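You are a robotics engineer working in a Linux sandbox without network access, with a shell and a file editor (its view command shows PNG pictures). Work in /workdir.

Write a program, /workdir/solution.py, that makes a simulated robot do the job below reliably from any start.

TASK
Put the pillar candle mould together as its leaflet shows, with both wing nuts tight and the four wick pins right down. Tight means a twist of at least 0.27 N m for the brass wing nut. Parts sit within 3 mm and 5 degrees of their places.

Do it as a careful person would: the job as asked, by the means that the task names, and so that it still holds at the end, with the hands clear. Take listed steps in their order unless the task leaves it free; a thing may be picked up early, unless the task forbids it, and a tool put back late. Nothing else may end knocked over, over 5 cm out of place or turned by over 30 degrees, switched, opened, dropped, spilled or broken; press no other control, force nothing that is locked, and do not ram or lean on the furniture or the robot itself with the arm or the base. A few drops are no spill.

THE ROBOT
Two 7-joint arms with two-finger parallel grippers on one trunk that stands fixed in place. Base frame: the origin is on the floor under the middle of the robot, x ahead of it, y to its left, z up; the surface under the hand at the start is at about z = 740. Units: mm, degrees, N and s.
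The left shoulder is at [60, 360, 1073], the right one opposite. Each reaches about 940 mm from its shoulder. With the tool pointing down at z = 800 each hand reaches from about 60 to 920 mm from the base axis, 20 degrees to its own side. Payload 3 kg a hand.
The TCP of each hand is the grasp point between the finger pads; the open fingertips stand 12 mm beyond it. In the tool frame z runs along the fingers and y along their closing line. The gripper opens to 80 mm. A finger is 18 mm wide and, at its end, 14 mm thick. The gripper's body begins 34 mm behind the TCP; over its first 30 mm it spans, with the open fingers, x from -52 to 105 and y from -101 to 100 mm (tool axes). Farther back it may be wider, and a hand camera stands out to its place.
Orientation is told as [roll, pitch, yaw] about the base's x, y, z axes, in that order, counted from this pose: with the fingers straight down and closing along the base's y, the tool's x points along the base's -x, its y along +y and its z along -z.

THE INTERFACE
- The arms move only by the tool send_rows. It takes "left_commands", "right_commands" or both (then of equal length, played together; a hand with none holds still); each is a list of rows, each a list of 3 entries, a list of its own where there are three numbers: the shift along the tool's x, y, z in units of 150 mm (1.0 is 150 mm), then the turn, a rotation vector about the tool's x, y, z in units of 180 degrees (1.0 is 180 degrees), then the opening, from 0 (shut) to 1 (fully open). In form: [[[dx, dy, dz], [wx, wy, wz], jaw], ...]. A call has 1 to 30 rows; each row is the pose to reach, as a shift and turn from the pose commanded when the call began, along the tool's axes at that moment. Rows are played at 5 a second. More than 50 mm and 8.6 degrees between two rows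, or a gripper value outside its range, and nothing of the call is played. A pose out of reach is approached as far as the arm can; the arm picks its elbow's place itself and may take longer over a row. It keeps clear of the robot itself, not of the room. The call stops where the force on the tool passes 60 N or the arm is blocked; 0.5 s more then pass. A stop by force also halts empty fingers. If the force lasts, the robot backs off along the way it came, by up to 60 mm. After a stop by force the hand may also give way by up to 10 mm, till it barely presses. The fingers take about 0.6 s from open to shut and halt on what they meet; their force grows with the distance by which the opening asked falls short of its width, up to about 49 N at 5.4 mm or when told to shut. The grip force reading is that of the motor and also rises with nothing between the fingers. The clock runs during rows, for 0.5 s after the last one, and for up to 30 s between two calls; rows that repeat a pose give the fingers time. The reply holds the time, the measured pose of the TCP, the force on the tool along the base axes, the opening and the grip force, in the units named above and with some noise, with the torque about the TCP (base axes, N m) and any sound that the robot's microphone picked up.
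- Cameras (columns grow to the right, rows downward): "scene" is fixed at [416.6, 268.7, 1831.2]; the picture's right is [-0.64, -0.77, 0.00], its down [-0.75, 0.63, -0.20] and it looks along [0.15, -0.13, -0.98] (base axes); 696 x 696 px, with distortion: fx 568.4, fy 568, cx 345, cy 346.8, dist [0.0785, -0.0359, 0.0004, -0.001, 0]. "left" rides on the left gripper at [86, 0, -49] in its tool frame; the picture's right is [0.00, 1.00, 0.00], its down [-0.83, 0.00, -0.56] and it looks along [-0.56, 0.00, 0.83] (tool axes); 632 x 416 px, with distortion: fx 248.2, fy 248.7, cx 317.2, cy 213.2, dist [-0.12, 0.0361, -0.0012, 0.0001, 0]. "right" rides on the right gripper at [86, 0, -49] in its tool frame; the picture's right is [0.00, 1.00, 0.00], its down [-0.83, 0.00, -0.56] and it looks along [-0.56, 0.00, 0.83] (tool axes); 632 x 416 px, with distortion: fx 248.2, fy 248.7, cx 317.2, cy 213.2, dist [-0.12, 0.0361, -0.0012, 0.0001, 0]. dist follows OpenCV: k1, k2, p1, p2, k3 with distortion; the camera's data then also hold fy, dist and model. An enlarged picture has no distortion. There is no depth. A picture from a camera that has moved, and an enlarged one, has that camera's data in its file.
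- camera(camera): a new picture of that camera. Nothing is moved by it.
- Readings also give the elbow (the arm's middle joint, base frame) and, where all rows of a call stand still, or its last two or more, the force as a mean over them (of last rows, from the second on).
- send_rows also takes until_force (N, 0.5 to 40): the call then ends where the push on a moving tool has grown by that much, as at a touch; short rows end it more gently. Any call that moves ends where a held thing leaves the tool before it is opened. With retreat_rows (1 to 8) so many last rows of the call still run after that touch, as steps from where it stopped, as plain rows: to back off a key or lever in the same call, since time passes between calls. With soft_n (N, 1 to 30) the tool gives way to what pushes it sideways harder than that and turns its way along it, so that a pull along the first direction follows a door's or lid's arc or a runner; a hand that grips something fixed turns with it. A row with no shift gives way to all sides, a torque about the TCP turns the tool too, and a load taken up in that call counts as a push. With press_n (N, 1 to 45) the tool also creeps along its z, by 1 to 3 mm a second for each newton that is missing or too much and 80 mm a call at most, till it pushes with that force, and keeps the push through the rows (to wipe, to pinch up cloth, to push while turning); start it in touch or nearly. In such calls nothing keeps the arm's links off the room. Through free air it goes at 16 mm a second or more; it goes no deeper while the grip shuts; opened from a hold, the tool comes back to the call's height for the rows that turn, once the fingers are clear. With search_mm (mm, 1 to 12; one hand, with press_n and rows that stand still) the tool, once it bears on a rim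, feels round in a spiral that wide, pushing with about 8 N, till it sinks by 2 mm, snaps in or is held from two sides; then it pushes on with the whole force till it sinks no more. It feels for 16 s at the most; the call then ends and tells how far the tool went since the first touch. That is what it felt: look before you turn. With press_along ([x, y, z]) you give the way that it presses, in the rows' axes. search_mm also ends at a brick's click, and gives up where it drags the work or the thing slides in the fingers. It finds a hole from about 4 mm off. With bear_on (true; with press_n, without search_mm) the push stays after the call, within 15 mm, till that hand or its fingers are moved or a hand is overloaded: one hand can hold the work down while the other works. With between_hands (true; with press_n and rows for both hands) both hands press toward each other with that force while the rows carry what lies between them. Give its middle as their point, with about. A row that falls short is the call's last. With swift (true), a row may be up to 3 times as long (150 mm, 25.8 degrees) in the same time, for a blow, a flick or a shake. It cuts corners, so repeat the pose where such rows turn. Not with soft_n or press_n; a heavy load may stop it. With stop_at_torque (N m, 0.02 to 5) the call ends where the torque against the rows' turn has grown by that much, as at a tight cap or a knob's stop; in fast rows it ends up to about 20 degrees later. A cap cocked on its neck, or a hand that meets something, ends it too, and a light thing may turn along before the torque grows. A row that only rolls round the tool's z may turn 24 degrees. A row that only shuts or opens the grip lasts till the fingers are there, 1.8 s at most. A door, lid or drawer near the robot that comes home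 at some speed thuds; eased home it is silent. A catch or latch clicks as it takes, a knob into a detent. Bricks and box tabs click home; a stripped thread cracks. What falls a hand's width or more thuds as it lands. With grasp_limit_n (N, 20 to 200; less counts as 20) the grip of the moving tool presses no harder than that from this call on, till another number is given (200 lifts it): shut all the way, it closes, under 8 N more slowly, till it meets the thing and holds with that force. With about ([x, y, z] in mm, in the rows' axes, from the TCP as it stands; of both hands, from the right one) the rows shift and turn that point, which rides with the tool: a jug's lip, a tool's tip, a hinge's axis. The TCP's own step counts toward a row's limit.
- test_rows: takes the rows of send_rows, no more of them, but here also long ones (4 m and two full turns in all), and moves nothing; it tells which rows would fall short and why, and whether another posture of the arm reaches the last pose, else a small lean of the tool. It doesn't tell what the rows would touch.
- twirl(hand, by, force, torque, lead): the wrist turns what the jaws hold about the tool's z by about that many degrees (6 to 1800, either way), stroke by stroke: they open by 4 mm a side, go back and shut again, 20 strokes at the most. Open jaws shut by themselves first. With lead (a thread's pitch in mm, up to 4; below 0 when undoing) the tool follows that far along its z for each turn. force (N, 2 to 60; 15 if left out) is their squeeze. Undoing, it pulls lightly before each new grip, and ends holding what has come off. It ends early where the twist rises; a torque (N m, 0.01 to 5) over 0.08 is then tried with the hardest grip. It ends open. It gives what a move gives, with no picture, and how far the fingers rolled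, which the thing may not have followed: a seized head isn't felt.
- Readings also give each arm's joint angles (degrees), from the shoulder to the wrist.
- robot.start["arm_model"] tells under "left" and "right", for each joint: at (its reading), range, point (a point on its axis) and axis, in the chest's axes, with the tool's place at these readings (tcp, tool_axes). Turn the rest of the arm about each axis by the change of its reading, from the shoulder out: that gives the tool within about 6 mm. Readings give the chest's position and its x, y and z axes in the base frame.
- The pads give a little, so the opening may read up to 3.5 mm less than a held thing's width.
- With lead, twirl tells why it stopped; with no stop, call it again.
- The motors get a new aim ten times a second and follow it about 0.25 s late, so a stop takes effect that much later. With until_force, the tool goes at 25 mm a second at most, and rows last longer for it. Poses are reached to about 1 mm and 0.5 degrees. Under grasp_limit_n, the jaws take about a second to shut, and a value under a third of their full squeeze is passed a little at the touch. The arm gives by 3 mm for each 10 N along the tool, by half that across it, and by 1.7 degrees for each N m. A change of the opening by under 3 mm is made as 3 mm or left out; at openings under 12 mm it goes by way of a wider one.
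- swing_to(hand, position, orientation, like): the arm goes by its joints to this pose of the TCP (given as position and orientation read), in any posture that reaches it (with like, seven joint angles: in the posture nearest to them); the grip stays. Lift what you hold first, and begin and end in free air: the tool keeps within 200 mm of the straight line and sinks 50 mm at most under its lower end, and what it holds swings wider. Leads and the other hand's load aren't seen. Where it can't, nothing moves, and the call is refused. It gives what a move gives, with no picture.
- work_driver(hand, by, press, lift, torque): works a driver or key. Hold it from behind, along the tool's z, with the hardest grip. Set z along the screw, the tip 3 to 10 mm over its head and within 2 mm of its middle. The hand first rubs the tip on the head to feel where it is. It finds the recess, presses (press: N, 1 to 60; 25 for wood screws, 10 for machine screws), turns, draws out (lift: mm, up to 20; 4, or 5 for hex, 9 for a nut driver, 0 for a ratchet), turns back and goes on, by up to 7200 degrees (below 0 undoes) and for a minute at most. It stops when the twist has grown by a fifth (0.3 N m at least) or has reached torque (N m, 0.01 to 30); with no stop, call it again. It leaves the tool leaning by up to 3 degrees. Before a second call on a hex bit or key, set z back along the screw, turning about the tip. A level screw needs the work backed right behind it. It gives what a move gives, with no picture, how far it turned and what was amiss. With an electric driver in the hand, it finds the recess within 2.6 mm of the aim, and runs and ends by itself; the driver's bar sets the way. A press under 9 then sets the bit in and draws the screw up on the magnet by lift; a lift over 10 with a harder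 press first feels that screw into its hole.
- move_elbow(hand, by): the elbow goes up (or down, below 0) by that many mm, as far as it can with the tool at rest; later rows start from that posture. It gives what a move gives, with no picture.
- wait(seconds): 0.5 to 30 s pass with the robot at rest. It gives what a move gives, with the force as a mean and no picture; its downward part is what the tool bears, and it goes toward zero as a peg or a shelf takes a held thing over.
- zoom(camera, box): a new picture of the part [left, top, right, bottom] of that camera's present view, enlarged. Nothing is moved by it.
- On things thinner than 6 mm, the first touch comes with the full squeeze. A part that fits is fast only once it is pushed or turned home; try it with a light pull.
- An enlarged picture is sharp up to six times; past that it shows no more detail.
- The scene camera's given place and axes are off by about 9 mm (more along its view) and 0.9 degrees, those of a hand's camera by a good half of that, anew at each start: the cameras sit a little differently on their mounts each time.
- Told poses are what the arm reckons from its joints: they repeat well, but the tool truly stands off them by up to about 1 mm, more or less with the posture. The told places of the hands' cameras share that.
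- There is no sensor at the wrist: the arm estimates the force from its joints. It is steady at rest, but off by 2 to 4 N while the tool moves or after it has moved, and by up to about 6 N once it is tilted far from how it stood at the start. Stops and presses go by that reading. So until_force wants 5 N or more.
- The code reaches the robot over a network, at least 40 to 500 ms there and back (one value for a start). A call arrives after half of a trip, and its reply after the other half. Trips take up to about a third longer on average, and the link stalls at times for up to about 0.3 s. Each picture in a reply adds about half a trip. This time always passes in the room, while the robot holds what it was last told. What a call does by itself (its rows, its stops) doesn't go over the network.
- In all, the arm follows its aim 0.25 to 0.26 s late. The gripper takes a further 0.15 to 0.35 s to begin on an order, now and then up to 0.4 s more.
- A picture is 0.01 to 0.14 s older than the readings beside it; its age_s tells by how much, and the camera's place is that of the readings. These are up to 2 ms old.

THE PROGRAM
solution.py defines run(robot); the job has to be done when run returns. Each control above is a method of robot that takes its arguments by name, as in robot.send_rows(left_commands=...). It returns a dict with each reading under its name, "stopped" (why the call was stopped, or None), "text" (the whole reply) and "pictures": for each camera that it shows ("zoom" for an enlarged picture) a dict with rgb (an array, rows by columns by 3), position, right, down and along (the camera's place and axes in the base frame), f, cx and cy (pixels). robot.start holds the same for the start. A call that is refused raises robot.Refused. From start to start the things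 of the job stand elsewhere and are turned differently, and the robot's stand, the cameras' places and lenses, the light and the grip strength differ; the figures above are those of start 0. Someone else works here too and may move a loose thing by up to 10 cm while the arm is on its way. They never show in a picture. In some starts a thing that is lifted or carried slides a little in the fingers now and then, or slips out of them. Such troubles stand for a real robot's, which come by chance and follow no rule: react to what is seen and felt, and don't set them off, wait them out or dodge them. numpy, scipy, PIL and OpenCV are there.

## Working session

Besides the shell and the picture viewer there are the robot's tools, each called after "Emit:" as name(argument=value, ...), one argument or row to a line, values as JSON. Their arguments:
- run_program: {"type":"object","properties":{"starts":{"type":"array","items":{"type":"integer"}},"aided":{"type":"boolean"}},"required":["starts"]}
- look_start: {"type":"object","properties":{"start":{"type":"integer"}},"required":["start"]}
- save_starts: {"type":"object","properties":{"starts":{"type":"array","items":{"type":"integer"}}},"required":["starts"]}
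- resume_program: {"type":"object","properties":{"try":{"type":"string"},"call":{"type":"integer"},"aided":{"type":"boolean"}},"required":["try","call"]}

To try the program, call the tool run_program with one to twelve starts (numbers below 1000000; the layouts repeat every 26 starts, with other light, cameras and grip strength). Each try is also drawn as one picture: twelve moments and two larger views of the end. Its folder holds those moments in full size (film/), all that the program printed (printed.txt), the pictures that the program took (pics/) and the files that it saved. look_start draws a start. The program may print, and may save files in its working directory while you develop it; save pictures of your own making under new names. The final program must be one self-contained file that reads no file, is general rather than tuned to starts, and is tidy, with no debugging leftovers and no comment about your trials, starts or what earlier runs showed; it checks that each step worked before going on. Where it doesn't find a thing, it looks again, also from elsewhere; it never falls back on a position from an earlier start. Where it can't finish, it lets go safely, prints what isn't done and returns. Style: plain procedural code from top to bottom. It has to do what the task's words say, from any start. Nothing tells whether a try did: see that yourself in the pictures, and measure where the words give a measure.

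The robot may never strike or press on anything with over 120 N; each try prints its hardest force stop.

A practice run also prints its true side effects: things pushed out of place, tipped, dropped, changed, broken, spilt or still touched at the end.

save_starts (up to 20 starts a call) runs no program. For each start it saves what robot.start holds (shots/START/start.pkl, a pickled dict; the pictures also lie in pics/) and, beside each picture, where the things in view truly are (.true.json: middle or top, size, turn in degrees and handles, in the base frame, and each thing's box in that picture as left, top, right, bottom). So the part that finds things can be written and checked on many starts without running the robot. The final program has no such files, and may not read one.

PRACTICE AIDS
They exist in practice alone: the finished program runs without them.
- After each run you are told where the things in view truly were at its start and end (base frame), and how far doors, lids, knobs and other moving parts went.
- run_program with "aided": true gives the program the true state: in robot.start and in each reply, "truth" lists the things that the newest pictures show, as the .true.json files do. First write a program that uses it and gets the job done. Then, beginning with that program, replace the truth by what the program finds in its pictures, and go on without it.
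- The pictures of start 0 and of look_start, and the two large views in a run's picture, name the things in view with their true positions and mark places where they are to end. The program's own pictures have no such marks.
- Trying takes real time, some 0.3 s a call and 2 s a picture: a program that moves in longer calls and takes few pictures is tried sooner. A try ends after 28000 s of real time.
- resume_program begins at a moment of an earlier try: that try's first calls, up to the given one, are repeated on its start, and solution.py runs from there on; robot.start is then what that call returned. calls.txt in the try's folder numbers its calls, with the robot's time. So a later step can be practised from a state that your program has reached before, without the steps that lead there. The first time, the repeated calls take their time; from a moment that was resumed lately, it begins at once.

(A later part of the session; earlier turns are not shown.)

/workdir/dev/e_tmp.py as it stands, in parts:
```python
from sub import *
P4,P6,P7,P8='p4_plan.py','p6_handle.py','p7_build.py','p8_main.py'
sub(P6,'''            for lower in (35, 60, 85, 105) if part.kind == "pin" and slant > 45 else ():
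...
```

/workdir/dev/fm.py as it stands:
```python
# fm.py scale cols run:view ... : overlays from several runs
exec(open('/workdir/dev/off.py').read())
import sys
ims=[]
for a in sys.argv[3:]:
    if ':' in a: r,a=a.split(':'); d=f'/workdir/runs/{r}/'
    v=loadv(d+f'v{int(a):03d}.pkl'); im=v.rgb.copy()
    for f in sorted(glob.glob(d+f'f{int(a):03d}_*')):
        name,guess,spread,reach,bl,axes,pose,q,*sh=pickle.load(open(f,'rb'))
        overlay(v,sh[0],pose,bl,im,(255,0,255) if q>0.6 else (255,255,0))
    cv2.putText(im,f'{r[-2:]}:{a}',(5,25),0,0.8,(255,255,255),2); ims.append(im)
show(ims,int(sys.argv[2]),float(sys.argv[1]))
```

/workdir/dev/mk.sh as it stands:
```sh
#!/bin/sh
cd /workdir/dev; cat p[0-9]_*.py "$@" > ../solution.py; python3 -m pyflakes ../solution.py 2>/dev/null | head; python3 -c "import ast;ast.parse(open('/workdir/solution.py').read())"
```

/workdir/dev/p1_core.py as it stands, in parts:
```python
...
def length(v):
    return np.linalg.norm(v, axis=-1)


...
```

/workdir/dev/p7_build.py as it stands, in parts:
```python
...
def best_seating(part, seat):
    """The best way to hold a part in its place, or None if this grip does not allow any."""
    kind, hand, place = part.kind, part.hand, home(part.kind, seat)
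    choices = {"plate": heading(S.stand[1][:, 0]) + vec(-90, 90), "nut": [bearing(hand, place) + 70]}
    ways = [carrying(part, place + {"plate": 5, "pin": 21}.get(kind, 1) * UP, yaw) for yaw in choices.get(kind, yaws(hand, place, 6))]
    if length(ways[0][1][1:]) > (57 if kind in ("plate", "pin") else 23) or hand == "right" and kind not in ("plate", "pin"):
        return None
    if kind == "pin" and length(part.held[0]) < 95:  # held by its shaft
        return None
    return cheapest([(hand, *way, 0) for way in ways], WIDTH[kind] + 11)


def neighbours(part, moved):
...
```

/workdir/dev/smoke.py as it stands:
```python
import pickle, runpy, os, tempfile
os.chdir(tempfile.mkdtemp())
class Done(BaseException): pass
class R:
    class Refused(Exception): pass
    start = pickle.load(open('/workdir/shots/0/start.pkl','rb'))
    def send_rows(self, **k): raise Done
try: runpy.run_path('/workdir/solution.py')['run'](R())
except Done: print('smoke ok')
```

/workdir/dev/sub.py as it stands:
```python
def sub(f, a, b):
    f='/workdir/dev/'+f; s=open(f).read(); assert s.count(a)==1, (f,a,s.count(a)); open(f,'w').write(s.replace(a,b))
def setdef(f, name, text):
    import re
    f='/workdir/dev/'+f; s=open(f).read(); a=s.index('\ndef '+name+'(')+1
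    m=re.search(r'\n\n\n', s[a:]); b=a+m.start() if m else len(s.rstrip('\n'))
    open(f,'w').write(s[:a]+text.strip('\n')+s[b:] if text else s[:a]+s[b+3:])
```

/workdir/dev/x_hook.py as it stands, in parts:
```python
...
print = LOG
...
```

```bash
cd /workdir/dev; cat fs.py; cat sm.sh; cat lg.sh; cat ln.sh; ls ../runs | tail -20; cat x_hook.py
```

```text
# stats of held fits per kind: first fit quality, and attempts
import glob,re,sys,numpy as np,collections
D=collections.defaultdict(list)
for f in sorted(glob.glob('/workdir/runs/%s/log.txt'%(sys.argv[1] if sys.argv[1:] else '05[3-5]_*'))):
    T=open(f).read()
    for m in re.finditer(r'^insert (\w+)@(.*?)(?=^(?:insert|===|Setback|press_down|screw_down|STATE))',T,re.S|re.M):
        k=m[1]; fs=re.findall(r'fit %s v(\d+) q([\d.]+)'%k,m[2].split('ARM')[0]); n=len(re.findall(r'^REST %s'%k,m[2],re.M))
        if fs and n: D[k].append((float(fs[0][1]),len(fs),n,f[15:17]+'/'+f.split('/')[3][9:]+':'+fs[0][0]))
for k,v in D.items():
    print(k,len(v),'q',np.percentile([x[0] for x in v],[2,10,50]).round(2),'wide',sum(x[1]>1 for x in v),'retries',[f'{x[3]} q{x[0]} x{x[2]}' for x in v if x[2]>1])
#!/bin/sh
for d in /workdir/runs/$1_*; do r=$(basename $d); echo "== $r"; ./lg.sh $r "Setback|Stopped|Not done|put together|STATE end|TWIST|While|draw_in|unwind|not in its|DROP|AFTER [0-9s]" 100 | grep -v "AFTER seen True" | sed -E 's/the arm stopped on its way: //; s/STATE //; s/Setback: (the )?/!/; s/TWIST ([0-9.-]*) .*\] (-?[0-9]*).*/T\1@\2/; s/draw_in (\w+)@\[([0-9]+)[.0-9]* (-?[0-9]+).*/draw \1 \2 \3/; s/DROP (\w+).*/D/; s/has left the fingers/lost/; s/^AFTER .* (-?[0-9]+:[0-9.]+) True.*/A\1/; s/stopped in row [0-9]+ \((.)\w+ hand\): the force on the tool.*/force \1/' | uniq -c | sed -E 's/^ *1 //; s/^ +//' | head -${2:-45} |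 tr '\n' ';'; grep -o " T[0-9]* c" $d/log.txt | tail -1; done
#!/bin/sh
# lg.sh run [pattern] : condensed log
grep -v '^    [lr] ' /workdir/runs/$1/log.txt | grep -E "${2:-.}" | sed 's/  */ /g; s/\[ /[/g; s/ \]/]/g; s/\([0-9]\.[0-9][0-9]\)[0-9]*/\1/g' | cut -c1-${3:-150}
#!/bin/sh
# ln.sh RUN_startN from to [width]: raw log lines, compact
sed -n "$2,$3p" /workdir/runs/$1/log.txt | sed -E 's/ +/ /g; s/\[ /[/g; s/ \]/]/g; s/ e\[[^]]*\]//; s/ q\[[^]]*\] E-?[0-9]+//; s/ T[0-9]+ c[0-9]+//; s/\{"(left|right) joints.*//; s/stopped in row ([0-9]+) \(\w+ hand\): the (force on the tool )?/!\1 /; s/until_force/uf/; s/stop_at_torque/sat/; s/, .grasp_limit_n.: 35//; s/([0-9]\.[0-9]{2})[0-9]+/\1/g' | cut -c1-${4:-150}
054_start41
054_start63
054_start64
054_start67
055_start53
055_start54
055_start55
055_start57
055_start58
055_start61
055_start62
055_start64
055_start65
055_start82
055_start85
055_start90
056_start40
056_start55
056_start6
056_start62


import pickle, time
np.set_printoptions(suppress=True, linewidth=200, precision=2)
_n = [0]
def dump(view, name=None):
    d = dict(vars(view)); d.pop('soft'); d.pop('tone', None)
    pickle.dump(d, open((name or 'v%03d' % view.n) + '.pkl', 'wb'))
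_look = look
def look(*a, **k):
    v = _look(*a, **k); v.n = _n[0]; _n[0] += 1; dump(v); return v
def info(hand='left'):
    return f"p{reading(hand,'position')} a{tool_attitude(hand)} F{reading(hand,'contact_force')} Tz{reading(hand,'torque')[2]} o{reading(hand,'opening')} g{reading(hand,'gripper_force')} q{reading(hand,'joint angles').astype(int)} E{((reading(hand, "elbow") - SHOULDER[hand]) @ turn("z", bearing(hand, S.at[hand]))[:, 1]):.0f} t{S.reply['clock']} T{time.time()-_t0:.0f} c{time.process_time():.0f}"
_t0 = time.time()
def save_state(name):
    d = {k: v for k, v in vars(S).items() if k not in ('robot', 'reply') and (k != 'first_tones' or name in ('end', 'plug'))}
    pickle.dump(d, open(name + '.state', 'wb')); LOG(f"STATE {name} t{S.reply['clock']}")
_fit = fit
_names = {id(v): k for k, v in SHAPES.items()}
def fit(views, shape, guess, spread, reach=0.0, blockers=(), axes=np.eye(3)):
    pose, q, m = _fit(views, shape, guess, spread, reach, blockers, axes)
    if S.parts and not _quiet:
        d = (pose[0] - guess[0]) @ axes; r = Rotation.from_matrix(pose[1] @ guess[1].T).as_rotvec(degrees=True) @ axes
        LOG(f"  fit {_names.get(id(shape))} v{views[0].n} q{q:.2f} n{sum(len(x[1]) for x in m)} d{d} r{r}")
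        for v in views:
            pickle.dump((_names.get(id(shape)), guess, spread, reach, list(blockers), axes, pose, q, shape), open(f'f{v.n:03d}_{_names.get(id(shape))}_{len(_log)}.pkl', 'wb'))
    return pose, q, m
_log = []
_vs = visible_shape
def visible_shape(part):
    s = _vs(part); _names[id(s)] = part.kind; return s
def LOG(*a):
    s = " ".join(map(str, a))
    _log.append(s); open('log.txt', 'a').write(s + '\n')
_send = send
LIMIT = [3600, 9]
def send(hand, rows, **o):
    if time.time() - _t0 > LIMIT[0] or sum(l.startswith('Setback') for l in _log) > LIMIT[1]: raise SystemError('dev cutoff')
    r = _send(hand, rows, **o)
    LOG(f"    {hand[0]} {len(rows)}r e{reading(hand,'position')-S.at[hand]} {info(hand)} {o or ''} {(r or '')[:75]} {extra()}")
    return r
def extra():
    return {k: v for k, v in S.reply.items() if not k.startswith(('left_', 'right_', 'chest')) and k not in ('stopped', 'text', 'clock', 'pictures')} or ''.join(re.findall(r'.{0,40}(?:sound|hear|thud|click|crack|micro).{0,60}', S.reply['text']))
import re
_pause = pause
def pause(seconds=0.5):
    _pause(seconds)
    if extra(): LOG('    l pause', extra())
def wrap_log(name):
    f = globals()[name]
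    def g(*a, **k):
        LOG(f"{name} " + ' '.join(f"{x.kind}@{x.pose[0]}" if hasattr(x, 'kind') else str(x)[:40] for x in a)); t = time.time()
        r = f(*a, **k)
        return r
    globals()[name] = g
print = LOG
def load_state(robot, f):
    begin(robot) if 'pictures' in robot.start and 'left' in robot.start['pictures'] and 'right' in robot.start['pictures'] else None
    for k, v in pickle.load(open('/workdir/runs/' + f + '.state', 'rb')).items(): setattr(S, k, v)
    S.robot, S.reply = robot, robot.start
    if 'left_position' not in S.reply: pause()
    for h in SIDE:
        resync(h)
        if not load_of(h): S.jaw[h] = float(reading(h, 'opening'))
    if not hasattr(S, 'dice'):
        S.setbacks, S.dice = 0, np.random.default_rng(0)
        for p in S.parts:
            p.done, p.sure, p.depth_error = p.placed, True, 0
            x = carry(inverse(S.stand), p.pose[0])
            p.seat = min(PLACES[p.kind], key=lambda s: abs(s - x[0])) if p.placed or p.pose[0][2] > S.table + 90 else None
_quiet = []
_rec = recognise
def recognise(part, views, place):
    kind, blockers = part.kind, rods(S.stand)
    _quiet.append(1); q, pose = _rec(part, views, place); _quiet.pop()
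    for v in views:
        pickle.dump((kind, pose, None, 0, list(blockers), None, pose, q, SHAPES[kind]), open(f'f{v.n:03d}_{kind}_{len(_log)}.pkl', 'wb'))
    LOG(f"  recognise {kind} v{[v.n for v in views]} at {place}")
    return q, pose
for _f in 'pick draw_in set_down insert screw_down press_down look_at_mould examine search audit_mould clear_hand calibrate_right'.split(): wrap_log(_f)
_fp = fit_part
def fit_part(kind, seat):
    if seat == PLACES[kind][0]: save_state(kind)
    LOG(f"=== {kind} {seat} t{S.reply['clock']} T{time.time()-_t0:.0f}")
    _fp(kind, seat)
_run = run
def run(robot):
    try:
        _run(robot)
    except SystemError as e:
        LOG("Stopped:", e)
    finally:
        save_state('end')
```

```bash
cd /workdir/dev; cat p4_plan.py
```

```text
# ---------------------------------------------------------------- keeping clear of things

def shell(xs, ys, zs):
    """Points all over the faces of a box."""
    ticks = [np.linspace(low, high, int(abs(high - low) / 12) + 2) for low, high in (xs, ys, zs)]
    points = block(*ticks)
    return points[sum(np.isin(points[:, k], ticks[k][[0, -1]]) for k in range(3)) > 0]


HAND = np.vstack([shell((-22, 22), (-101, 101), (-34, -90)), shell((-52, -22), (-18, 18), (-44, -82)),
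                  shell((-29, 29), (-72, 72), (-76, -108)), shell((-20, 20), (45, 88), (-105, -135)),
                  shell((78, 110), (-14, 14), (-47, -82)),
                  *(shell((x, x + 12), (-12, 12), (-102 + x / 4, -110 + x / 4)) for x in (30, 45, 60)),
                  *(ring(45, z)[::3] for z in range(-100, -240, -14))])
FOREARM = np.array([(x, y, z - 0.7 * max(abs(y + 22) - 78, 0))  # its underside, from the wrist: back, left and down
                    for x, z in [*ring(68, 0)[14:32:2, :2], *((x, 68 - x / 4) for x in range(20, 200, 13))]
                    for y in range(-130, 86, 12)])


def wrist_place(hand, position, axes):
    """Where the arm's wrist joint lies when the tool stands like this."""
    top = position - 207 * axes[:, 2]
    outward = top - SHOULDER[hand]
    outward -= outward.dot(axes[:, 2]) * axes[:, 2]
    return top - 88 * outward / length(outward)


def stretch(hand, position, attitude):
    return length(wrist_place(hand, position, frame(attitude)) - SHOULDER[hand])


def in_reach(hand, position, attitude):
    """Whether the arm takes this pose with its elbow up and its wrist joints clear of their ends."""
    axes = frame(attitude)
    arm = wrist_place(hand, position, axes) - SHOULDER[hand]
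    span, twist = length(arm), SIDE[hand] * (attitude[0] - bearing(hand, position))
    if not (270 < span < FULL_STRETCH and -192 < twist < (45 if attitude[1] < -20 else 105)):
        return False
    forearm = 12 + np.degrees(np.arccos((47600 + span ** 2) / (786 * span)) - np.arcsin(arm[2] / span))
    outward, sideways = np.degrees(np.arcsin(axes[:, 2] @ turn("z", heading(arm))[:, :2]))
    return outward < 10 or 90 - forearm - outward > abs(sideways) / 2 - 22


def yaws(hand, position, step=10):
    """The yaws that the wrist can take at this place."""
    return bearing(hand, position) + SIDE[hand] * np.arange(-195, 106, step)


def hull_points(hand, position, attitude, opening, load=None):
    """Points on the outside of the hand, the lower arm and the load."""
    axes = frame(attitude)
    wrist = wrist_place(hand, position, axes)
    inward = (SHOULDER[hand] - wrist) / length(SHOULDER[hand] - wrist)
    leftward = np.cross(axes[:, 2], inward) / length(np.cross(axes[:, 2], inward))
    arm = wrist + FOREARM @ np.array([inward, leftward, np.cross(inward, leftward)])
    carried = [carry(load.held, solid[::3]) for solid in solids_of(load.kind)] if load else []
    return np.vstack([carry((position, axes), np.vstack([HAND, *fingers(opening)[1:], *carried])), arm])


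def solids_of(kind):
    return SHAPES[kind].solids or [shell((-142, 142), (-26, 26), (0, PLATE_THICK))]


def slab(pose, half, top, middle=(0, 0), slope=0.0, radius=0.0):
    """An obstacle that is solid all the way down, with its top this high above the pose."""
    x, y, _ = carry(pose, [*middle, 0])
    yaw = np.radians(heading(pose[1][:, 0]))
    return [x, y, np.cos(yaw), np.sin(yaw), *half, radius, pose[0][2] + top, slope]


def column(points):
    middle = (points[:, :2].min(0) + points[:, :2].max(0)) / 2
    radius = max(length(points[:, :2] - middle).max(), 9)  # a thinner one would pass between the points of the hull
    return slab(upright([*middle, 0]), (0, 0), points[:, 2].max(), radius=radius)


def obstacles(but=None):
    found = S.scenery + [slab(S.stand, (148, 37), STAND_TOP), slab(S.holder, (90, 27), HOLDER_TOP)]
    found += [slab(S.plate_rest, (81, 10), -7)] + [slab(S.plate_rest, (7.5, 38), 0, (x, 0)) for x in (-81, 81)]
    found += [column(carry(S.stand, ring(4, ROD_TOP, x))) for x in RODS]
    for part in S.parts:
        if part is not but and part.held is None:
            if part.kind == "plate":
                found.append(slab(part.pose, (142, 26), PLATE_THICK))
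            else:
                found += [column(carry(part.pose, solid)) for solid in solids_of(part.kind)]
    return np.array(found)


def gaps(points, around):
    """How far these points stay from each obstacle nearby."""
    near = length(around[:, :2] - points[0, :2]) < 420 + around[:, 4:6].max(1)
    x, y, cos, sin, half_u, half_v, radius, top, slope = np.float32(around[near]).T[:, :, None]
    px, py, pz = np.float32(points).T
    u, v = (px - x) * cos + (py - y) * sin, (py - y) * cos - (px - x) * sin
    a, b = abs(u) - half_u, abs(v) - half_v
    beside = np.hypot(a.clip(0), b.clip(0)) + np.maximum(a, b).clip(None, 0) - radius
    above = (pz - top - slope * v.clip(-half_v, half_v)) / np.hypot(1, slope)
    return np.maximum(beside, above).min(1)


def swept(points, shift):
    return np.vstack([points + share * shift for share in np.linspace(0, 1, int(2 + length(shift) / 20))])


def balked(position, attitude):
    """Whether the hand has been stopped before on its way down to nearly this pose."""
    return any(length((position - place)[:2]) < 12 and position[2] < place[2] + 12 and length(attitude - turned) < 15
               for place, turned in S.balked)


def cheapest(options, opening, but=None, sweep=None):
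    """The best of some options (hand, position, attitude, cost), counting crowding; None if all hit something."""
    around, best = obstacles(but), None
    options = [(*way, cost + abs(way[2][0] - S.att[way[0]][0]) / 180 + S.dice.uniform(0, 5 * S.setbacks))
               for *way, cost in options]
    for hand, position, attitude, cost in sorted(options, key=lambda option: option[3]):
        if best and cost >= best.cost:
            break
        ends = [position] if sweep is None else [position, position + sweep]
        if all(in_reach(hand, end, attitude) for end in ends) and not balked(position, attitude):
            points = hull_points(hand, position, attitude, opening)
            gap = gaps(points, around)
            if sweep is not None and gap.min() > 0.5:
                gap = gaps(swept(points, sweep), around)
            cost += ((16 - gap).clip(0) ** 2).sum() / 16 + max(stretch(hand, position, attitude) - FULL_STRETCH + 12, 0)
            if gap.min() > 0.5 and points[:, 2].min() > S.table + 0.5 and not (best and cost >= best.cost):
                best = SimpleNamespace(hand=hand, position=position, attitude=vec(*attitude), cost=cost, gap=gap.min())
    return best


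def load_of(hand):
    return next((part for part in S.parts if part.held is not None and part.hand == hand), None)


def within_reach(hand, place, attitudes):
    """The place, drawn towards the shoulder until the arm reaches it in all these attitudes."""
    while max(stretch(hand, place, attitude) for attitude in attitudes) > FULL_STRETCH:
        place = place - 5 * turn("z", bearing(hand, place))[:, 0]
    return place


def level_way(hand, start, goal, attitude):
    """Way points between two places. The hand turns nearer to the shoulder if need be, and upright if it turns far."""
    begin = S.att[hand]
    turns = [begin, attitude]
    if max(length(begin[1:]), length(attitude[1:])) > 20 and abs(attitude[0] - begin[0]) > 20:
        turns[1:1] = begin * (1, 0, 0), attitude * (1, 0, 0)
    passed = np.vstack([np.linspace(first, second, 9) for first, second in zip(turns, turns[1:])])
    places = np.repeat([within_reach(hand, place, passed) for place in (start, goal)], len(turns) // 2, axis=0)
    return [(within_reach(hand, start, [begin]), begin), *zip(places, turns), (within_reach(hand, goal, [attitude]), attitude)]


def route(hand, position, attitude):
    """Way points up, across and down to a pose, high enough for the hand and its load to pass over all."""
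    start, around, height = S.at[hand], obstacles(), 0
    floor = vec(-np.inf, -np.inf, min(max(start[2], position[2]), S.table + 200))
    while height < floor[2]:
        level, height = level_way(hand, np.maximum(start, floor), np.maximum(position, floor), attitude), floor[2]
        steps = [(a + share * (b - a), p + share * (q - p)) for (a, p), (b, q) in zip(level, level[1:])
                 for share in np.linspace(0, 1, int(2 + length(b - a) / 15 + length(q - p) / 8))]
        for place, turned in steps:
            while gaps(hull_points(hand, np.maximum(place, floor), turned, S.jaw[hand], load_of(hand)), around).min() < 18:
                floor += 10 * UP
    return level + [(position, attitude)]


def raise_elbow(hand):
    """Brings the elbow back up if it has wandered to one side."""
    sideways = (reading(hand, "elbow") - SHOULDER[hand]) @ turn("z", bearing(hand, S.at[hand]))[:, 1]
    if abs(sideways) > 140 and abs(S.att[hand][1]) < 12:
        S.reply = S.robot.move_elbow(hand=hand, by=150)
        resync(hand)


def unwind(hand):
    """Takes an arm that is wound up or overstretched into free air, and swings it back to its usual posture."""
    for place, turned in route(hand, vec(540, 380 * SIDE[hand], 1080), np.zeros(3)):
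        move(hand, place, turned)
    S.reply = S.robot.swing_to(hand=hand, position=place.tolist(), orientation=[0, 0, 0], like=[0, 0, 0, 118, 0, 62, 0])
    resync(hand)


def go_round(hand, position, attitude):
    """Goes to a pose by a way that is clear of the things. It feels its way down into a narrow place."""
    shoulder, elbow = reading(hand, "joint angles")[2:4]
    if (abs(shoulder) > 80 or elbow < 24) and not load_of(hand):
        unwind(hand)
    way = route(hand, vec(*position), vec(*attitude))
    if way[0][0][2] > S.at[hand][2] + 1:
        go(hand, *way[0], step=25)
    if not load_of(hand):
        raise_elbow(hand)
    narrow = gaps(hull_points(hand, *way[-1], S.jaw[hand], load_of(hand)), obstacles()).min() < 8
    for (last, before), (place, turned) in zip(way, way[1:]):
        if length(place - last) + length(turned - before) > 0.01:
            stopped = move(hand, place, turned, **({"until_force": 15} if narrow and place is way[-1][0] else {}))
            if stopped:
                S.balked += [] if load_of(hand) else way[-1:]
                raise Trouble("the arm stopped on its way: " + stopped)


def park(hand):
    if length(S.at[hand] - PARK[hand]) > 20:
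        go_round(hand, PARK[hand], (0, 0, 0))


def travel(hand, position, attitude):
    """Goes to a pose by a clear way, with the other arm parked."""
    park(OTHER[hand])
    go_round(hand, position, attitude)


def vantages(hand, target):
    """Two poses from which a hand's camera sees a place from different sides."""
    around, options = obstacles(), []
    for distance in (170, 240, 320, 420):
        for attitude in ((yaw, tilt, 0) for yaw in yaws(hand, target, 30) for tilt in (0, 15)):
            position = aim(hand, target, distance, attitude)
            eye = carry((position, frame(attitude)), S.mount[hand][0])
            screened = (gaps(np.linspace(target, eye, 30)[6:], around) < 8).any()
            options.append((hand, position, attitude, distance / 20 + 20 * screened))
    first = cheapest(options, 80)
    if not first:
        return []
    apart = [min(length((frame(option[2]) - frame(first.attitude)) @ S.mount[hand][1][:, 2]), 0.75) for option in options]
    return first, cheapest([(*way, cost - 25 * angle) for (*way, cost), angle in zip(options, apart)], 80)
```

```bash
cd /workdir/dev; cat > ft.py <<'E'
# insertion tries by tool tilt
import glob,re,sys,numpy as np,collections
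D=collections.defaultdict(list)
for f in sorted(glob.glob('/workdir/runs/0[45][0-9]_*/log.txt')):
    if int(f.split('/')[3][:3])<47: continue
    T=open(f).read()
    for m in re.finditer(r'^insert (\w+)@(.*?)(?=^(?:insert|===|Setback|press_down|screw_down|STATE))',T,re.S|re.M):
        k=m[1]; pre=m[2].split('ARM')[0]; fs=re.findall(r'fit %s v(\d+) q([\d.]+)'%k,pre); n=len(re.findall(r'^REST %s'%k,m[2],re.M))
        a=re.findall(r' a\[\s*(\S+)\s+(\S+)\s+(\S+?)\s*\]',pre)
        if fs and n and a: D[k,round(float(a[-1][1])/10)*10].append((float(fs[0][1]),len(fs),n))
for k,v in sorted(D.items()):
    print(k,len(v),'q',np.percentile([x[0] for x in v],[2,10,50]).round(2),'wide',sum(x[1]>1 for x in v),'retries',[x[2] for x in v if x[2]>1])
E
python3 ft.py; ./sm.sh 055 60
```

```text
('guide', -20) 3 q [0.59 0.59 0.6 ] wide 2 retries [10, 10]
('guide', -10) 4 q [0.75 0.76 0.82] wide 0 retries []
('guide', 0) 166 q [0.77 0.82 0.88] wide 0 retries [4, 2, 2, 4, 2]
('guide', 10) 6 q [0.89 0.9  0.92] wide 0 retries []
('nut', -20) 1 q [0.89 0.89 0.89] wide 0 retries []
('nut', 0) 94 q [0.62 0.82 0.91] wide 5 retries [5, 2, 3, 2, 3, 2]
('pin', -50) 6 q [0.84 0.86 0.89] wide 0 retries [3]
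('pin', -40) 38 q [0.69 0.76 0.85] wide 0 retries [3, 4, 10, 10, 10]
('pin', -30) 10 q [0.78 0.82 0.85] wide 0 retries []
('pin', -20) 24 q [0.74 0.8  0.87] wide 0 retries []
('pin', -10) 19 q [0.54 0.84 0.88] wide 1 retries []
('pin', 0) 65 q [0.52 0.8  0.89] wide 3 retries [2]
('pin', 20) 1 q [0.84 0.84 0.84] wide 0 retries []
('pin', 30) 1 q [0.83 0.83 0.83] wide 0 retries []
('pin', 40) 2 q [0.86 0.86 0.86] wide 0 retries []
('pin', 50) 5 q [0.73 0.74 0.79] wide 0 retries []
('plate', -10) 2 q [0.8  0.81 0.83] wide 0 retries []
('plate', 0) 24 q [0.83 0.84 0.88] wide 0 retries [2]
('plate', 10) 23 q [0.8  0.84 0.88] wide 0 retries [4, 3]
('plate', 20) 3 q [0.9  0.9  0.92] wide 0 retries []
('plug', -20) 6 q [0.69 0.75 0.94] wide 0 retries [2, 10]
('plug', -10) 8 q [0.94 0.95 0.96] wide 0 retries []
('plug', 0) 183 q [0.84 0.87 0.92] wide 0 retries [3, 3, 2, 2, 10, 3, 5, 10, 10, 10, 10]
('plug', 10) 13 q [0.85 0.87 0.9 ] wide 0 retries []
('plug', 20) 5 q [0.75 0.75 0.83] wide 0 retries []
('tube', -10) 5 q [0.69 0.71 0.74] wide 0 retries [2]
('tube', 0) 183 q [0.63 0.68 0.79] wide 10 retries [2, 6, 3, 2, 4, 3, 2, 4, 10, 2, 2, 6, 2]
('tube', 10) 4 q [0.91 0.92 0.96] wide 0 retries [2]
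== 055_start53
!grip on the plug failed;7 !there is no room to grip the plug;Not done: plug, tube, tube, tube, tube, plate, nut, nut, guide, guide, guide, guide, pin, pin, pin, ;end t612.2; T567 c
== 055_start54
T0.96@-10;T0.71@-65;T0.95@165;T0.74@-69;!grip on the guide failed;!guide does not go into its place;The mould is put together.;end t1766.8; T3137 c
== 055_start55
!plug is not seen in its place;A plug is not in its place.;draw nut 570 40;!nut is not seen on its rod;T0.77@61;T1.19@-63;T0.72@59;T0.84@-68;!guide does not go into its place;!pin does not go right down;A pin is not in its place.;5 !a pin is nowhere to be seen;Stopped: dev cutoff;end t3646.9; T4793 c
== 055_start57
unwind left;T0.8@136;T0.91@-148;T0.72@135;T0.8@31;unwind left;!guide is not where it was;The mould is put together.;end t1457.5; T2573 c
== 055_start58
T0.71@100;T0.6@-97;T0.96@98;T0.96@-96;The mould is put together.;end t1370.7; T2644 c
== 055_start61
T1.24@8;T1.23@-142;T1.17@8;T1.02@36;!pin is not seen in its place;A pin is not in its place.;!grip on the pin failed;!a pin is nowhere to be seen;2 !pin is not where it was;!grip on the pin failed;2 !pin is not where it was;Not done: pin;end t2824.0; T4027 c
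== 055_start62
draw plug 930 412;draw plug 934 414;T0.65@67;T0.72@15;T1.02@63;T1.15@18;unwind left;The mould is put together.;end t1485.7; T3313 c
== 055_start64
!nut did not stay where it was put;2 !grip on the nut failed;draw nut 515 -91;T0.8@141;T1.55@-99;T0.79@142;T1.28@-96;The mould is put together.;end t1614.8; T2641 c
== 055_start65
!plug is not seen in its place;!nut is not seen on its rod;T0.85@19;T0.89@-75;T0.69@17;T0.63@-79;The mould is put together.;end t1355.7; T3095 c
== 055_start82
!grip on the nut failed;unwind left;!plate is not made out in the fingers;draw nut 641 -133;T0.77@19;T0.71@-76;T0.44@18;T0.8@-76;The mould is put together.;end t1697.7; T2754 c
== 055_start85
T1.04@70;T0.97@-74;T0.89@66;T1.13@-74;!pin is not made out in the fingers;The mould is put together.;end t1554.7; T3210 c
== 055_start90
!tube is not where it was;draw tube 900 576;!fell short;unwind left;draw tube 900 576;draw tube 899 575;draw tube 840 617;!plate is not made out in the fingers;T0.93@98;T0.80@-133;T0.83@96;T0.95@45;The mould is put together.;end t1874.0; T3403 c
```

```bash
cd /workdir/dev; for r in 055_start55 055_start65; do for n in $(grep -n "Setback: the \(plug\|nut\) is not seen" ../runs/$r/log.txt | cut -d: -f1); do echo "--- $r $n"; ./ln.sh $r $((n-22)) $((n+1)) 130; done; done
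```

```text
--- 055_start55 107
=== plug -27.0 t138.2 T170
pick plug@[468.8 288.77 731.5] namespace(hand='left', position=array([4
 l 4r p[696.3 259.4 882.2] a[-78.2 -0.1 -0.3] F[1.3 -0.3 0.7] Tz0.01 o59.5 g0.0 t140.0 
 l 7r p[468.3 288.3 881.6] a[-74.8 -0.2 -0.2] F[1.6 0.9 -0.2] Tz-0.02 o59.5 g0.1 t142.0 
 l 3r p[468.9 288.8 819.9] a[-74.9 0.2 0.] F[-0.4 1.4 -0.6] Tz-0.04 o59.5 g0.1 t143.3 
 fit plug v28 q0.97 n145 d[-0.06 1.44 -0.04] r[0.05 0.02 -0.37]
 l 3r p[468.8 290.6 775.2] a[-74.9 0.2 0.] F[0.4 1. -0.8] Tz0.08 o59.5 g0.1 t144.7 
 l 5r p[468.7 289.4 749.3] a[-74.9 0.2 0.] F[0.6 0.1 0.3] Tz0.18 o59.5 g0.1 t146.5 {'uf': 10} 
 l 3r p[468.7 289.4 749.3] a[-74.9 0.2 0.1] F[0.7 0. 0.3] Tz0.2 o37.4 g42.6 t148.1 {'grasp_limit_n': 200} 
insert plug@[468.74 290.21 731.46] -27.0 -70.85
 l 5r p[468.8 290.7 837.] a[-74.9 0.2 0.1] F[-0.4 1.6 -1.1] Tz-0.07 o37.4 g43.3 t149.8 
 l 7r p[689. 203.6 837.7] a[-71.1 0. 0.3] F[0.2 1.5 -0.6] Tz-0.06 o37.4 g42.8 t151.8 
 l 3r p[689.9 204.1 778.] a[-70.6 -0. -0.1] F[1.1 0.4 -0.9] Tz0.08 o37.4 g43.2 t152.9 
 fit plug v29 q0.90 n78 d[0.36 -0.04 -0.12] r[0.16 -0.34 0.16]
 fit stand v29 q0.85 n112 d[-0.2 0.35 -0.] r[-0. 0. -0.]
ARM [-0.2 0.35 -0.] 0.85
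 l 2r p[689.4 204.8 770.2] a[-70.6 -0. -0.1] F[0.6 0.3 -0.9] Tz0.03 o37.4 g43.0 t154.1 
 l 7r p[689.7 204.5 761.9] a[-70.6 0.1 -0.1] F[0.9 0.3 -0.6] Tz0.08 o37.4 g43.3 t156.1 {'uf': 8} !7 changed by as much as w 
REST plug -0.10 [0.9 0.3 -0.6]
 l 3r p[689.7 204.3 761.9] a[-70.6 0.1 -0.1] F[1.3 0.8 -0.9] Tz0.1 o56.3 g0.1 t157.7 
 l 4r p[689.5 204.7 821.5] a[-70.6 0.1 -0.1] F[1. 0.4 -0.4] Tz-0.06 o56.7 g0.1 t159.1 
 fit plug v30 q0.30 n47 d[-3.1 1.13 0.02] r[0.28 -0.03 -0.01]
Setback: the plug is not seen in its place
clear_hand left
--- 055_start55 670
 l 6r p[669.2 50.7 854.2] a[22.3 0.1 -0.1] F[1.6 2. -0.8] Tz-0.1 o25.5 g0.0 t824.0 {'uf': 10} 
 l 10r p[668.1 51.6 853.1] a[-177. 0.1 0.3] F[-4.1 0.5 0.1] Tz0.06 o25.5 g0.0 t827.8 {'sat': 0.45} 
 l 2r p[668.8 50.6 854.1] a[-169.1 0.2 -0.3] F[0. 0.4 -1.6] Tz-0.07 o25.5 g0.2 t828.8 
 l 2r p[669.2 50.9 876.4] a[-169.2 0.2 -0.3] F[0.8 0.8 0.2] Tz-0.02 o25.5 g0.0 t829.8 
 fit nut v105 q0.83 n57 d[-1.18 -0.29 -0.3] r[0.08 -0.02 -1.14]
NUT [-1.18 -0.29 1.28] -130.08 1.56
 fit nut v106 q0.81 n55 d[-1.19 -0.36 1.27] r[0.12 0.01 -0.03]
STATE snug t829.8
 l 2r p[669.3 50.9 889.1] a[-168.7 0.2 -0.3] F[1. 1.7 -1.] Tz0.09 o67.9 g0.0 t831.7 
 l 11r p[697.1 305. 889.4] a[-96.2 0.1 0.] F[2. 0.3 -0.4] Tz-0.01 o67.9 g0.1 t834.5 
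 l 2r p[697.4 304.8 879.8] a[-96.3 0.1 0.] F[0.1 1. -0.5] Tz-0.04 o67.9 g0.0 t835.5 
 r 16r p[668. 51.3 930.9] a[83.6 -0.1 0.1] F[0.3 -0.3 -0.1] Tz0.25 o67.9 g0.0 t839.4 
 r 3r p[668.1 50.8 879.1] a[83.6 0. 0.] F[0.1 0.7 -1.2] Tz0.33 o67.9 g0.1 t840.6 
 fit nut v107 q0.84 n55 d[-0.13 0.01 0.6] r[0.04 -0.01 0.4]
TRUEUP [-0.14 -0.33 0.5]
 l 10r p[697.2 305.5 836.6] a[-96.3 0.1 0.] F[0. 0.4 -0.7] Tz-0.05 o67.9 g0.1 t843.3 {'uf': 10} 
 l 3r p[697.2 305.5 836.7] a[-96.3 0.1 -0.1] F[0.6 0. -0.6] Tz0.05 o51.8 g33.4 t845.1 {'grasp_limit_n': 35} 
screw_down nut@[667.77 50.48 835.77] right
 r 2r p[668. 51. 889.5] a[83.6 -0.1 0.] F[-0.4 1.3 -1.9] Tz0.13 o26.2 g0.0 t846.6 
 r 17r p[668.9 51.2 888.8] a[-41. 0.2 0.1] F[0.3 1.1 0.] Tz0.35 o26.2 g0.0 t850.6 
 r 2r p[669.4 50.9 875.9] a[-40.9 0.2 0.1] F[0.6 0.2 0.5] Tz0.46 o26.2 g0.0 t851.9 {'uf': 15} 
 fit nut v108 q0.93 n68 d[-2.69 -2.09 -0.14] r[0.08 0.02 0.57]
Setback: the nut is not seen on its rod
clear_hand left
--- 055_start65 151
pick plug@[665.86 306.82 747.3] namespace(hand='left', position=array([6
 l 4r p[622. 74.2 897.] a[-59.9 -0.3 0.] F[0.2 0.3 -0.4] Tz0.01 o57.5 g0.1 t193.0 
 l 10r p[665.5 307.4 896.8] a[-130.2 -0. -0.1] F[-0.5 -0.4 -0.5] Tz-0.14 o57.5 g0.1 t195.6 
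 l 3r p[666. 306.7 836.2] a[-130.2 0.1 -0.1] F[-1.5 -0.3 -0.8] Tz0.13 o57.5 g0.1 t196.8 
 fit plug v34 q0.99 n144 d[-0.68 0.11 0.04] r[0.05 -0.04 0.13]
 l 3r p[664.9 306.9 791.3] a[-130.2 0.1 -0.1] F[-1.5 -0.3 -0.5] Tz0.07 o57.5 g0.0 t198.2 
 l 5r p[665.6 306.7 765.7] a[-130.2 0.1 0.] F[-0.9 -0.3 0.2] Tz0.22 o57.5 g0.1 t200.0 {'uf': 10} 
 l 3r p[665.5 306.6 765.8] a[-129.8 0.1 0.] F[-1.6 -1.9 -0.6] Tz0.19 o34.0 g40.0 t202.1 {'grasp_limit_n': 200} 
insert plug@[665.18 306.93 747.34] 81.0 74.12
 l 7r p[665.2 307. 903.2] a[-129.7 0.1 0.] F[-1.3 -0.3 -1.4] Tz-0.15 o34.0 g40.3 t204.3 
 l 21r p[636.7 86.8 904.1] a[26.8 0.1 0.] F[-0.2 0.4 -0.4] Tz-0.01 o34.0 g40.1 t209.3 
 l 7r p[627.7 20.9 904.3] a[73.9 0.2 -0.2] F[-2.4 0.1 0.2] Tz-0.01 o34.0 g39.6 t211.2 
 l 4r p[627.1 21.1 793.5] a[74.4 0.1 0.2] F[-2.2 -1.2 -0.1] Tz0.04 o34.0 g40.1 t212.7 
 fit plug v35 q0.95 n73 d[-0.08 0.28 -0.2] r[-0.29 -0.07 0.48]
 fit stand v35 q0.92 n101 d[-0.58 0.59 0.] r[0. -0. -0.]
ARM [-0.58 0.59 0.] 0.92
 l 2r p[627.1 20.9 786.4] a[74.4 0.1 0.1] F[-0.6 -0.3 -1.6] Tz-0.17 o34.0 g40.4 t213.9 
 l 7r p[627.5 20.7 777.7] a[74.4 0.1 0.1] F[-1.5 -3.1 0.7] Tz0.17 o34.0 g40.2 t215.8 {'uf': 8} !7 changed by as much as w 
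REST plug -0.67 [-1.5 -3.1 0.7]
 l 3r p[627.5 20.7 777.8] a[74.4 0.1 0.1] F[-1.2 -1.2 0.8] Tz0.01 o57.0 g0.1 t217.4 
 l 4r p[627.6 21. 838.] a[74.5 0.1 0.2] F[-0.9 -0.8 -0.9] Tz0.03 o57.0 g0.0 t218.8 
 fit plug v36 q0.62 n133 d[-4.32 -0.07 0.22] r[1.05 0.12 0.06]
Setback: the plug is not seen in its place
clear_hand left
--- 055_start65 596
 l 6r p[627. -25.1 868.8] a[16.9 -0.1 0.1] F[0. 0. 0.6] Tz0.08 o26.0 g0.1 t733.1 {'uf': 10} 
 l 10r p[626.9 -25.5 868.9] a[-184.2 0.3 0.] F[-2.9 1.2 -2.] Tz-0.02 o26.0 g0.5 t735.7 {'sat': 0.45} 
 l 2r p[627.2 -25.5 869.3] a[-175.9 -0.2 0.] F[-0.1 -0.8 0.1] Tz0.1 o26.0 g0.1 t736.7 
 l 2r p[627.1 -25.4 892.2] a[-176. -0.2 0.] F[-0.5 -0.8 -0.4] Tz-0.02 o26.0 g0.1 t737.7 
 fit nut v94 q0.90 n56 d[-0.6 1.04 0.02] r[0.13 -0.02 -3.73]
NUT [-0.6 1.04 1.45] -139.92 1.43
 fit nut v95 q0.90 n55 d[-0.77 1.11 1.58] r[0.12 -0.01 0.01]
STATE snug t737.7
 l 2r p[627.1 -25.6 905.7] a[-176. -0.2 0.] F[-1.1 -0.4 -1.2] Tz-0.15 o67.8 g0.0 t739.6 
 l 13r p[610. 230.5 905.6] a[-86.2 -0.1 -0.1] F[-2. -0.7 0.] Tz-0.19 o67.8 g0.0 t742.8 
 l 2r p[609.6 230.3 894.4] a[-85.8 -0.1 0.] F[-0.7 -0.3 0.8] Tz0.24 o67.8 g0.0 t743.8 
 r 14r p[626. -24.9 946.8] a[94.2 -0. -0.1] F[-1. -0.4 -0.4] Tz0.07 o68.0 g0.1 t747.4 
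 r 3r p[627. -25.7 894.9] a[94.2 -0. -0.1] F[-1.7 0. 0.3] Tz-0.03 o68.0 g0.1 t748.6 
 fit nut v96 q0.94 n66 d[0.54 0.65 1.03] r[-0.05 -0.01 0.09]
TRUEUP [0.58 -1.08 0.51]
 l 10r p[609.4 231.1 852.1] a[-85.9 -0.1 0.] F[-0.4 0.1 1.5] Tz0.03 o67.8 g0.1 t751.4 {'uf': 10} 
 l 3r p[608.9 230.8 852.1] a[-85.9 -0.1 0.] F[-4.4 1.9 1.2] Tz0.04 o51.8 g31.9 t753.6 {'grasp_limit_n': 35} 
screw_down nut@[626.3 -24.1 851.88] right
 r 2r p[626.8 -25.5 905.4] a[94.2 -0.1 0.1] F[-2.7 -1.3 -0.1] Tz-0.1 o26.0 g0.0 t755.2 
 r 19r p[626.3 -25. 905.6] a[-44.7 0. 0.] F[-0.4 -0.7 -0.1] Tz0.0 o26.0 g0.2 t759.6 
 r 2r p[627.9 -25.3 891.6] a[-44.6 0. 0.] F[-0.6 -0.4 0.3] Tz0.0 o26.0 g0.0 t761.0 {'uf': 15} 
 fit nut v97 q0.90 n66 d[0.72 3.63 -0.75] r[-0.1 -0.01 -0.02]
Setback: the nut is not seen on its rod
clear_hand left
```

```bash
cd /workdir/dev; ./lg.sh 055_start55 "fit stand|Setback|=== plug|ARM|REST plug|not in its" 110 | head -32; echo; ./lg.sh 055_start65 "fit stand|Setback|=== plug|ARM|REST plug|not in its" 110 | head -28; python3 fm.py 0.6 2 055_start55:30 055_start65:36
```

```text
 fit stand v17 q1.00 n263 d[-5.28 -0.26 -0.79] r[0.2 0.58 0.22]
 fit stand v18 q0.96 n271 d[-5.13 -0.17 -0.13] r[0.2 0.47 0.29]
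 fit stand v19 q0.93 n205 d[0.3 -3.79 -1.55] r[-0.26 -0.2 0.29]
 fit stand v20 q0.93 n271 d[-0.01 -3.79 -1.71] r[-0.6 -0.19 0.51]
=== plug -81.0 t112.9 T145
 fit stand v26 q0.67 n123 d[0.02 0.77 -0.] r[-0. 0. 0.]
ARM [0.02 0.77 -0.] 0.67
REST plug -0.13 [1.4 -0.3 0.3]
=== plug -27.0 t138.2 T170
 fit stand v29 q0.85 n112 d[-0.2 0.35 -0.] r[-0. 0. -0.]
ARM [-0.2 0.35 -0.] 0.85
REST plug -0.10 [0.9 0.3 -0.6]
Setback: the plug is not seen in its place
 fit stand v31 q0.95 n403 d[-2.72 0.05 -0.01] r[0. -0. 0.8]
 fit stand v31 q0.95 n393 d[-0.01 0. -0.02] r[0. -0. 0.01]
A plug is not in its place.
=== plug -27.0 t233.1 T258
 fit stand v43 q0.78 n95 d[0.53 0.37 -0.] r[-0. -0. -0.]
ARM [0.53 0.37 -0.] 0.78
REST plug -0.44 [1.2 1.5 0.2]
=== plug 27.0 t253.0 T277
 fit stand v46 q0.95 n65 d[0.01 0.22 -0.] r[-0. 0. -0.]
ARM [0.01 0.22 -0.] 0.95
REST plug -0.65 [1.7 0.8 0.6]
=== plug 81.0 t274.4 T297
 fit stand v49 q0.88 n92 d[-0.27 -0.94 0.] r[0. -0. -0.]
ARM [-0.27 -0.94 0.] 0.87
REST plug -0.11 [1.2 1.1 -0.1]
ARM [-0.66 -0.82 -0.] 0.63
ARM [-0.55 -1.17 -0.] 0.64
ARM [-0.85 -0.83 -0.] 0.76
ARM [0. 0. 0.] 0.0

 fit stand v17 q0.96 n251 d[7.68 5.09 -11.48] r[0.47 0.58 -0.25]
 fit stand v18 q0.59 n170 d[3.73 3.3 -5.32] r[-0.12 -0.47 -0.3]
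 fit stand v19 q1.00 n218 d[-5.3 2.08 -13.82] r[-0.17 0.12 -0.27]
 fit stand v20 q0.89 n234 d[-5.54 2.33 -13.64] r[-0.13 0.07 -0.22]
=== plug -81.0 t112.9 T164
 fit stand v26 q0.71 n116 d[0.28 -0.1 0.] r[0. 0. -0.]
ARM [0.28 -0.1 0.] 0.70
REST plug -0.19 [-2.1 -0.1 1.9]
=== plug -27.0 t146.4 T189
 fit stand v29 q0.88 n117 d[-0.02 -0.15 0.] r[-0. 0. -0.]
ARM [-0.02 -0.15 0.] 0.87
REST plug -0.15 [-1.9 -0.6 0.9]
=== plug 27.0 t168.2 T209
 fit stand v32 q0.82 n86 d[-0.1 -0. 0.] r[-0. 0. -0.]
ARM [-0.1 -0. 0.] 0.81
REST plug -0.29 [-1.3 -0.3 1.5]
=== plug 81.0 t191.2 T231
 fit stand v35 q0.92 n101 d[-0.58 0.59 0.] r[0. -0. -0.]
ARM [-0.58 0.59 0.] 0.92
REST plug -0.67 [-1.5 -3.1 0.7]
Setback: the plug is not seen in its place
 fit stand v37 q0.96 n284 d[-2.06 0.85 -0.01] r[0. 0. -0.82]
 fit stand v37 q0.96 n292 d[-0.03 0. -0.01] r[0. 0. -0.02]
=== plug 81.0 t255.0 T287
 fit stand v44 q0.95 n280 d[-0.04 -0.06 -0.01] r[0. 0. -0.02]
 fit stand v44 q0.95 n282 d[-0. -0. -0.01] r[0. 0. 0.]
ARM [-1.08 0.58 -0.] 0.94
ARM [0. 0. 0.] 0.0
```

View /workdir/dev/m.png

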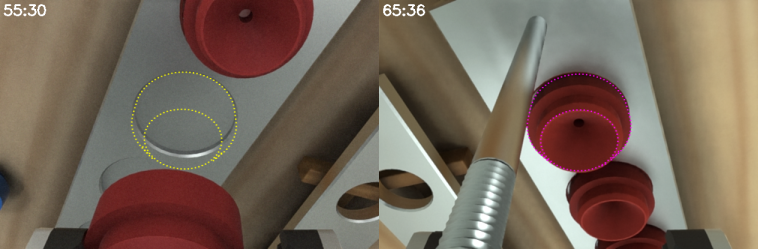

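```bash
cd /workdir/dev; mkdir -p bak13; cp p?_*.py x_run.py bak13/; python3 - <<'E'
from sub import *
sub('p7_build.py','''    if kind == "pin" and length(part.held[0]) < 95:  # held by its shaft
        return None
''','''    if kind == "pin" and length(part.held[0]) < 95:  # held by its shaft
        return None
    if kind == "guide" and ways[0][1][1] < -15:  # the hand's camera would see it edge-on
        return None
''')
E
./mk.sh x_hook.py x_run.py; python3 smoke.py 2>&1 | tail -5
```

```text
smoke ok
```

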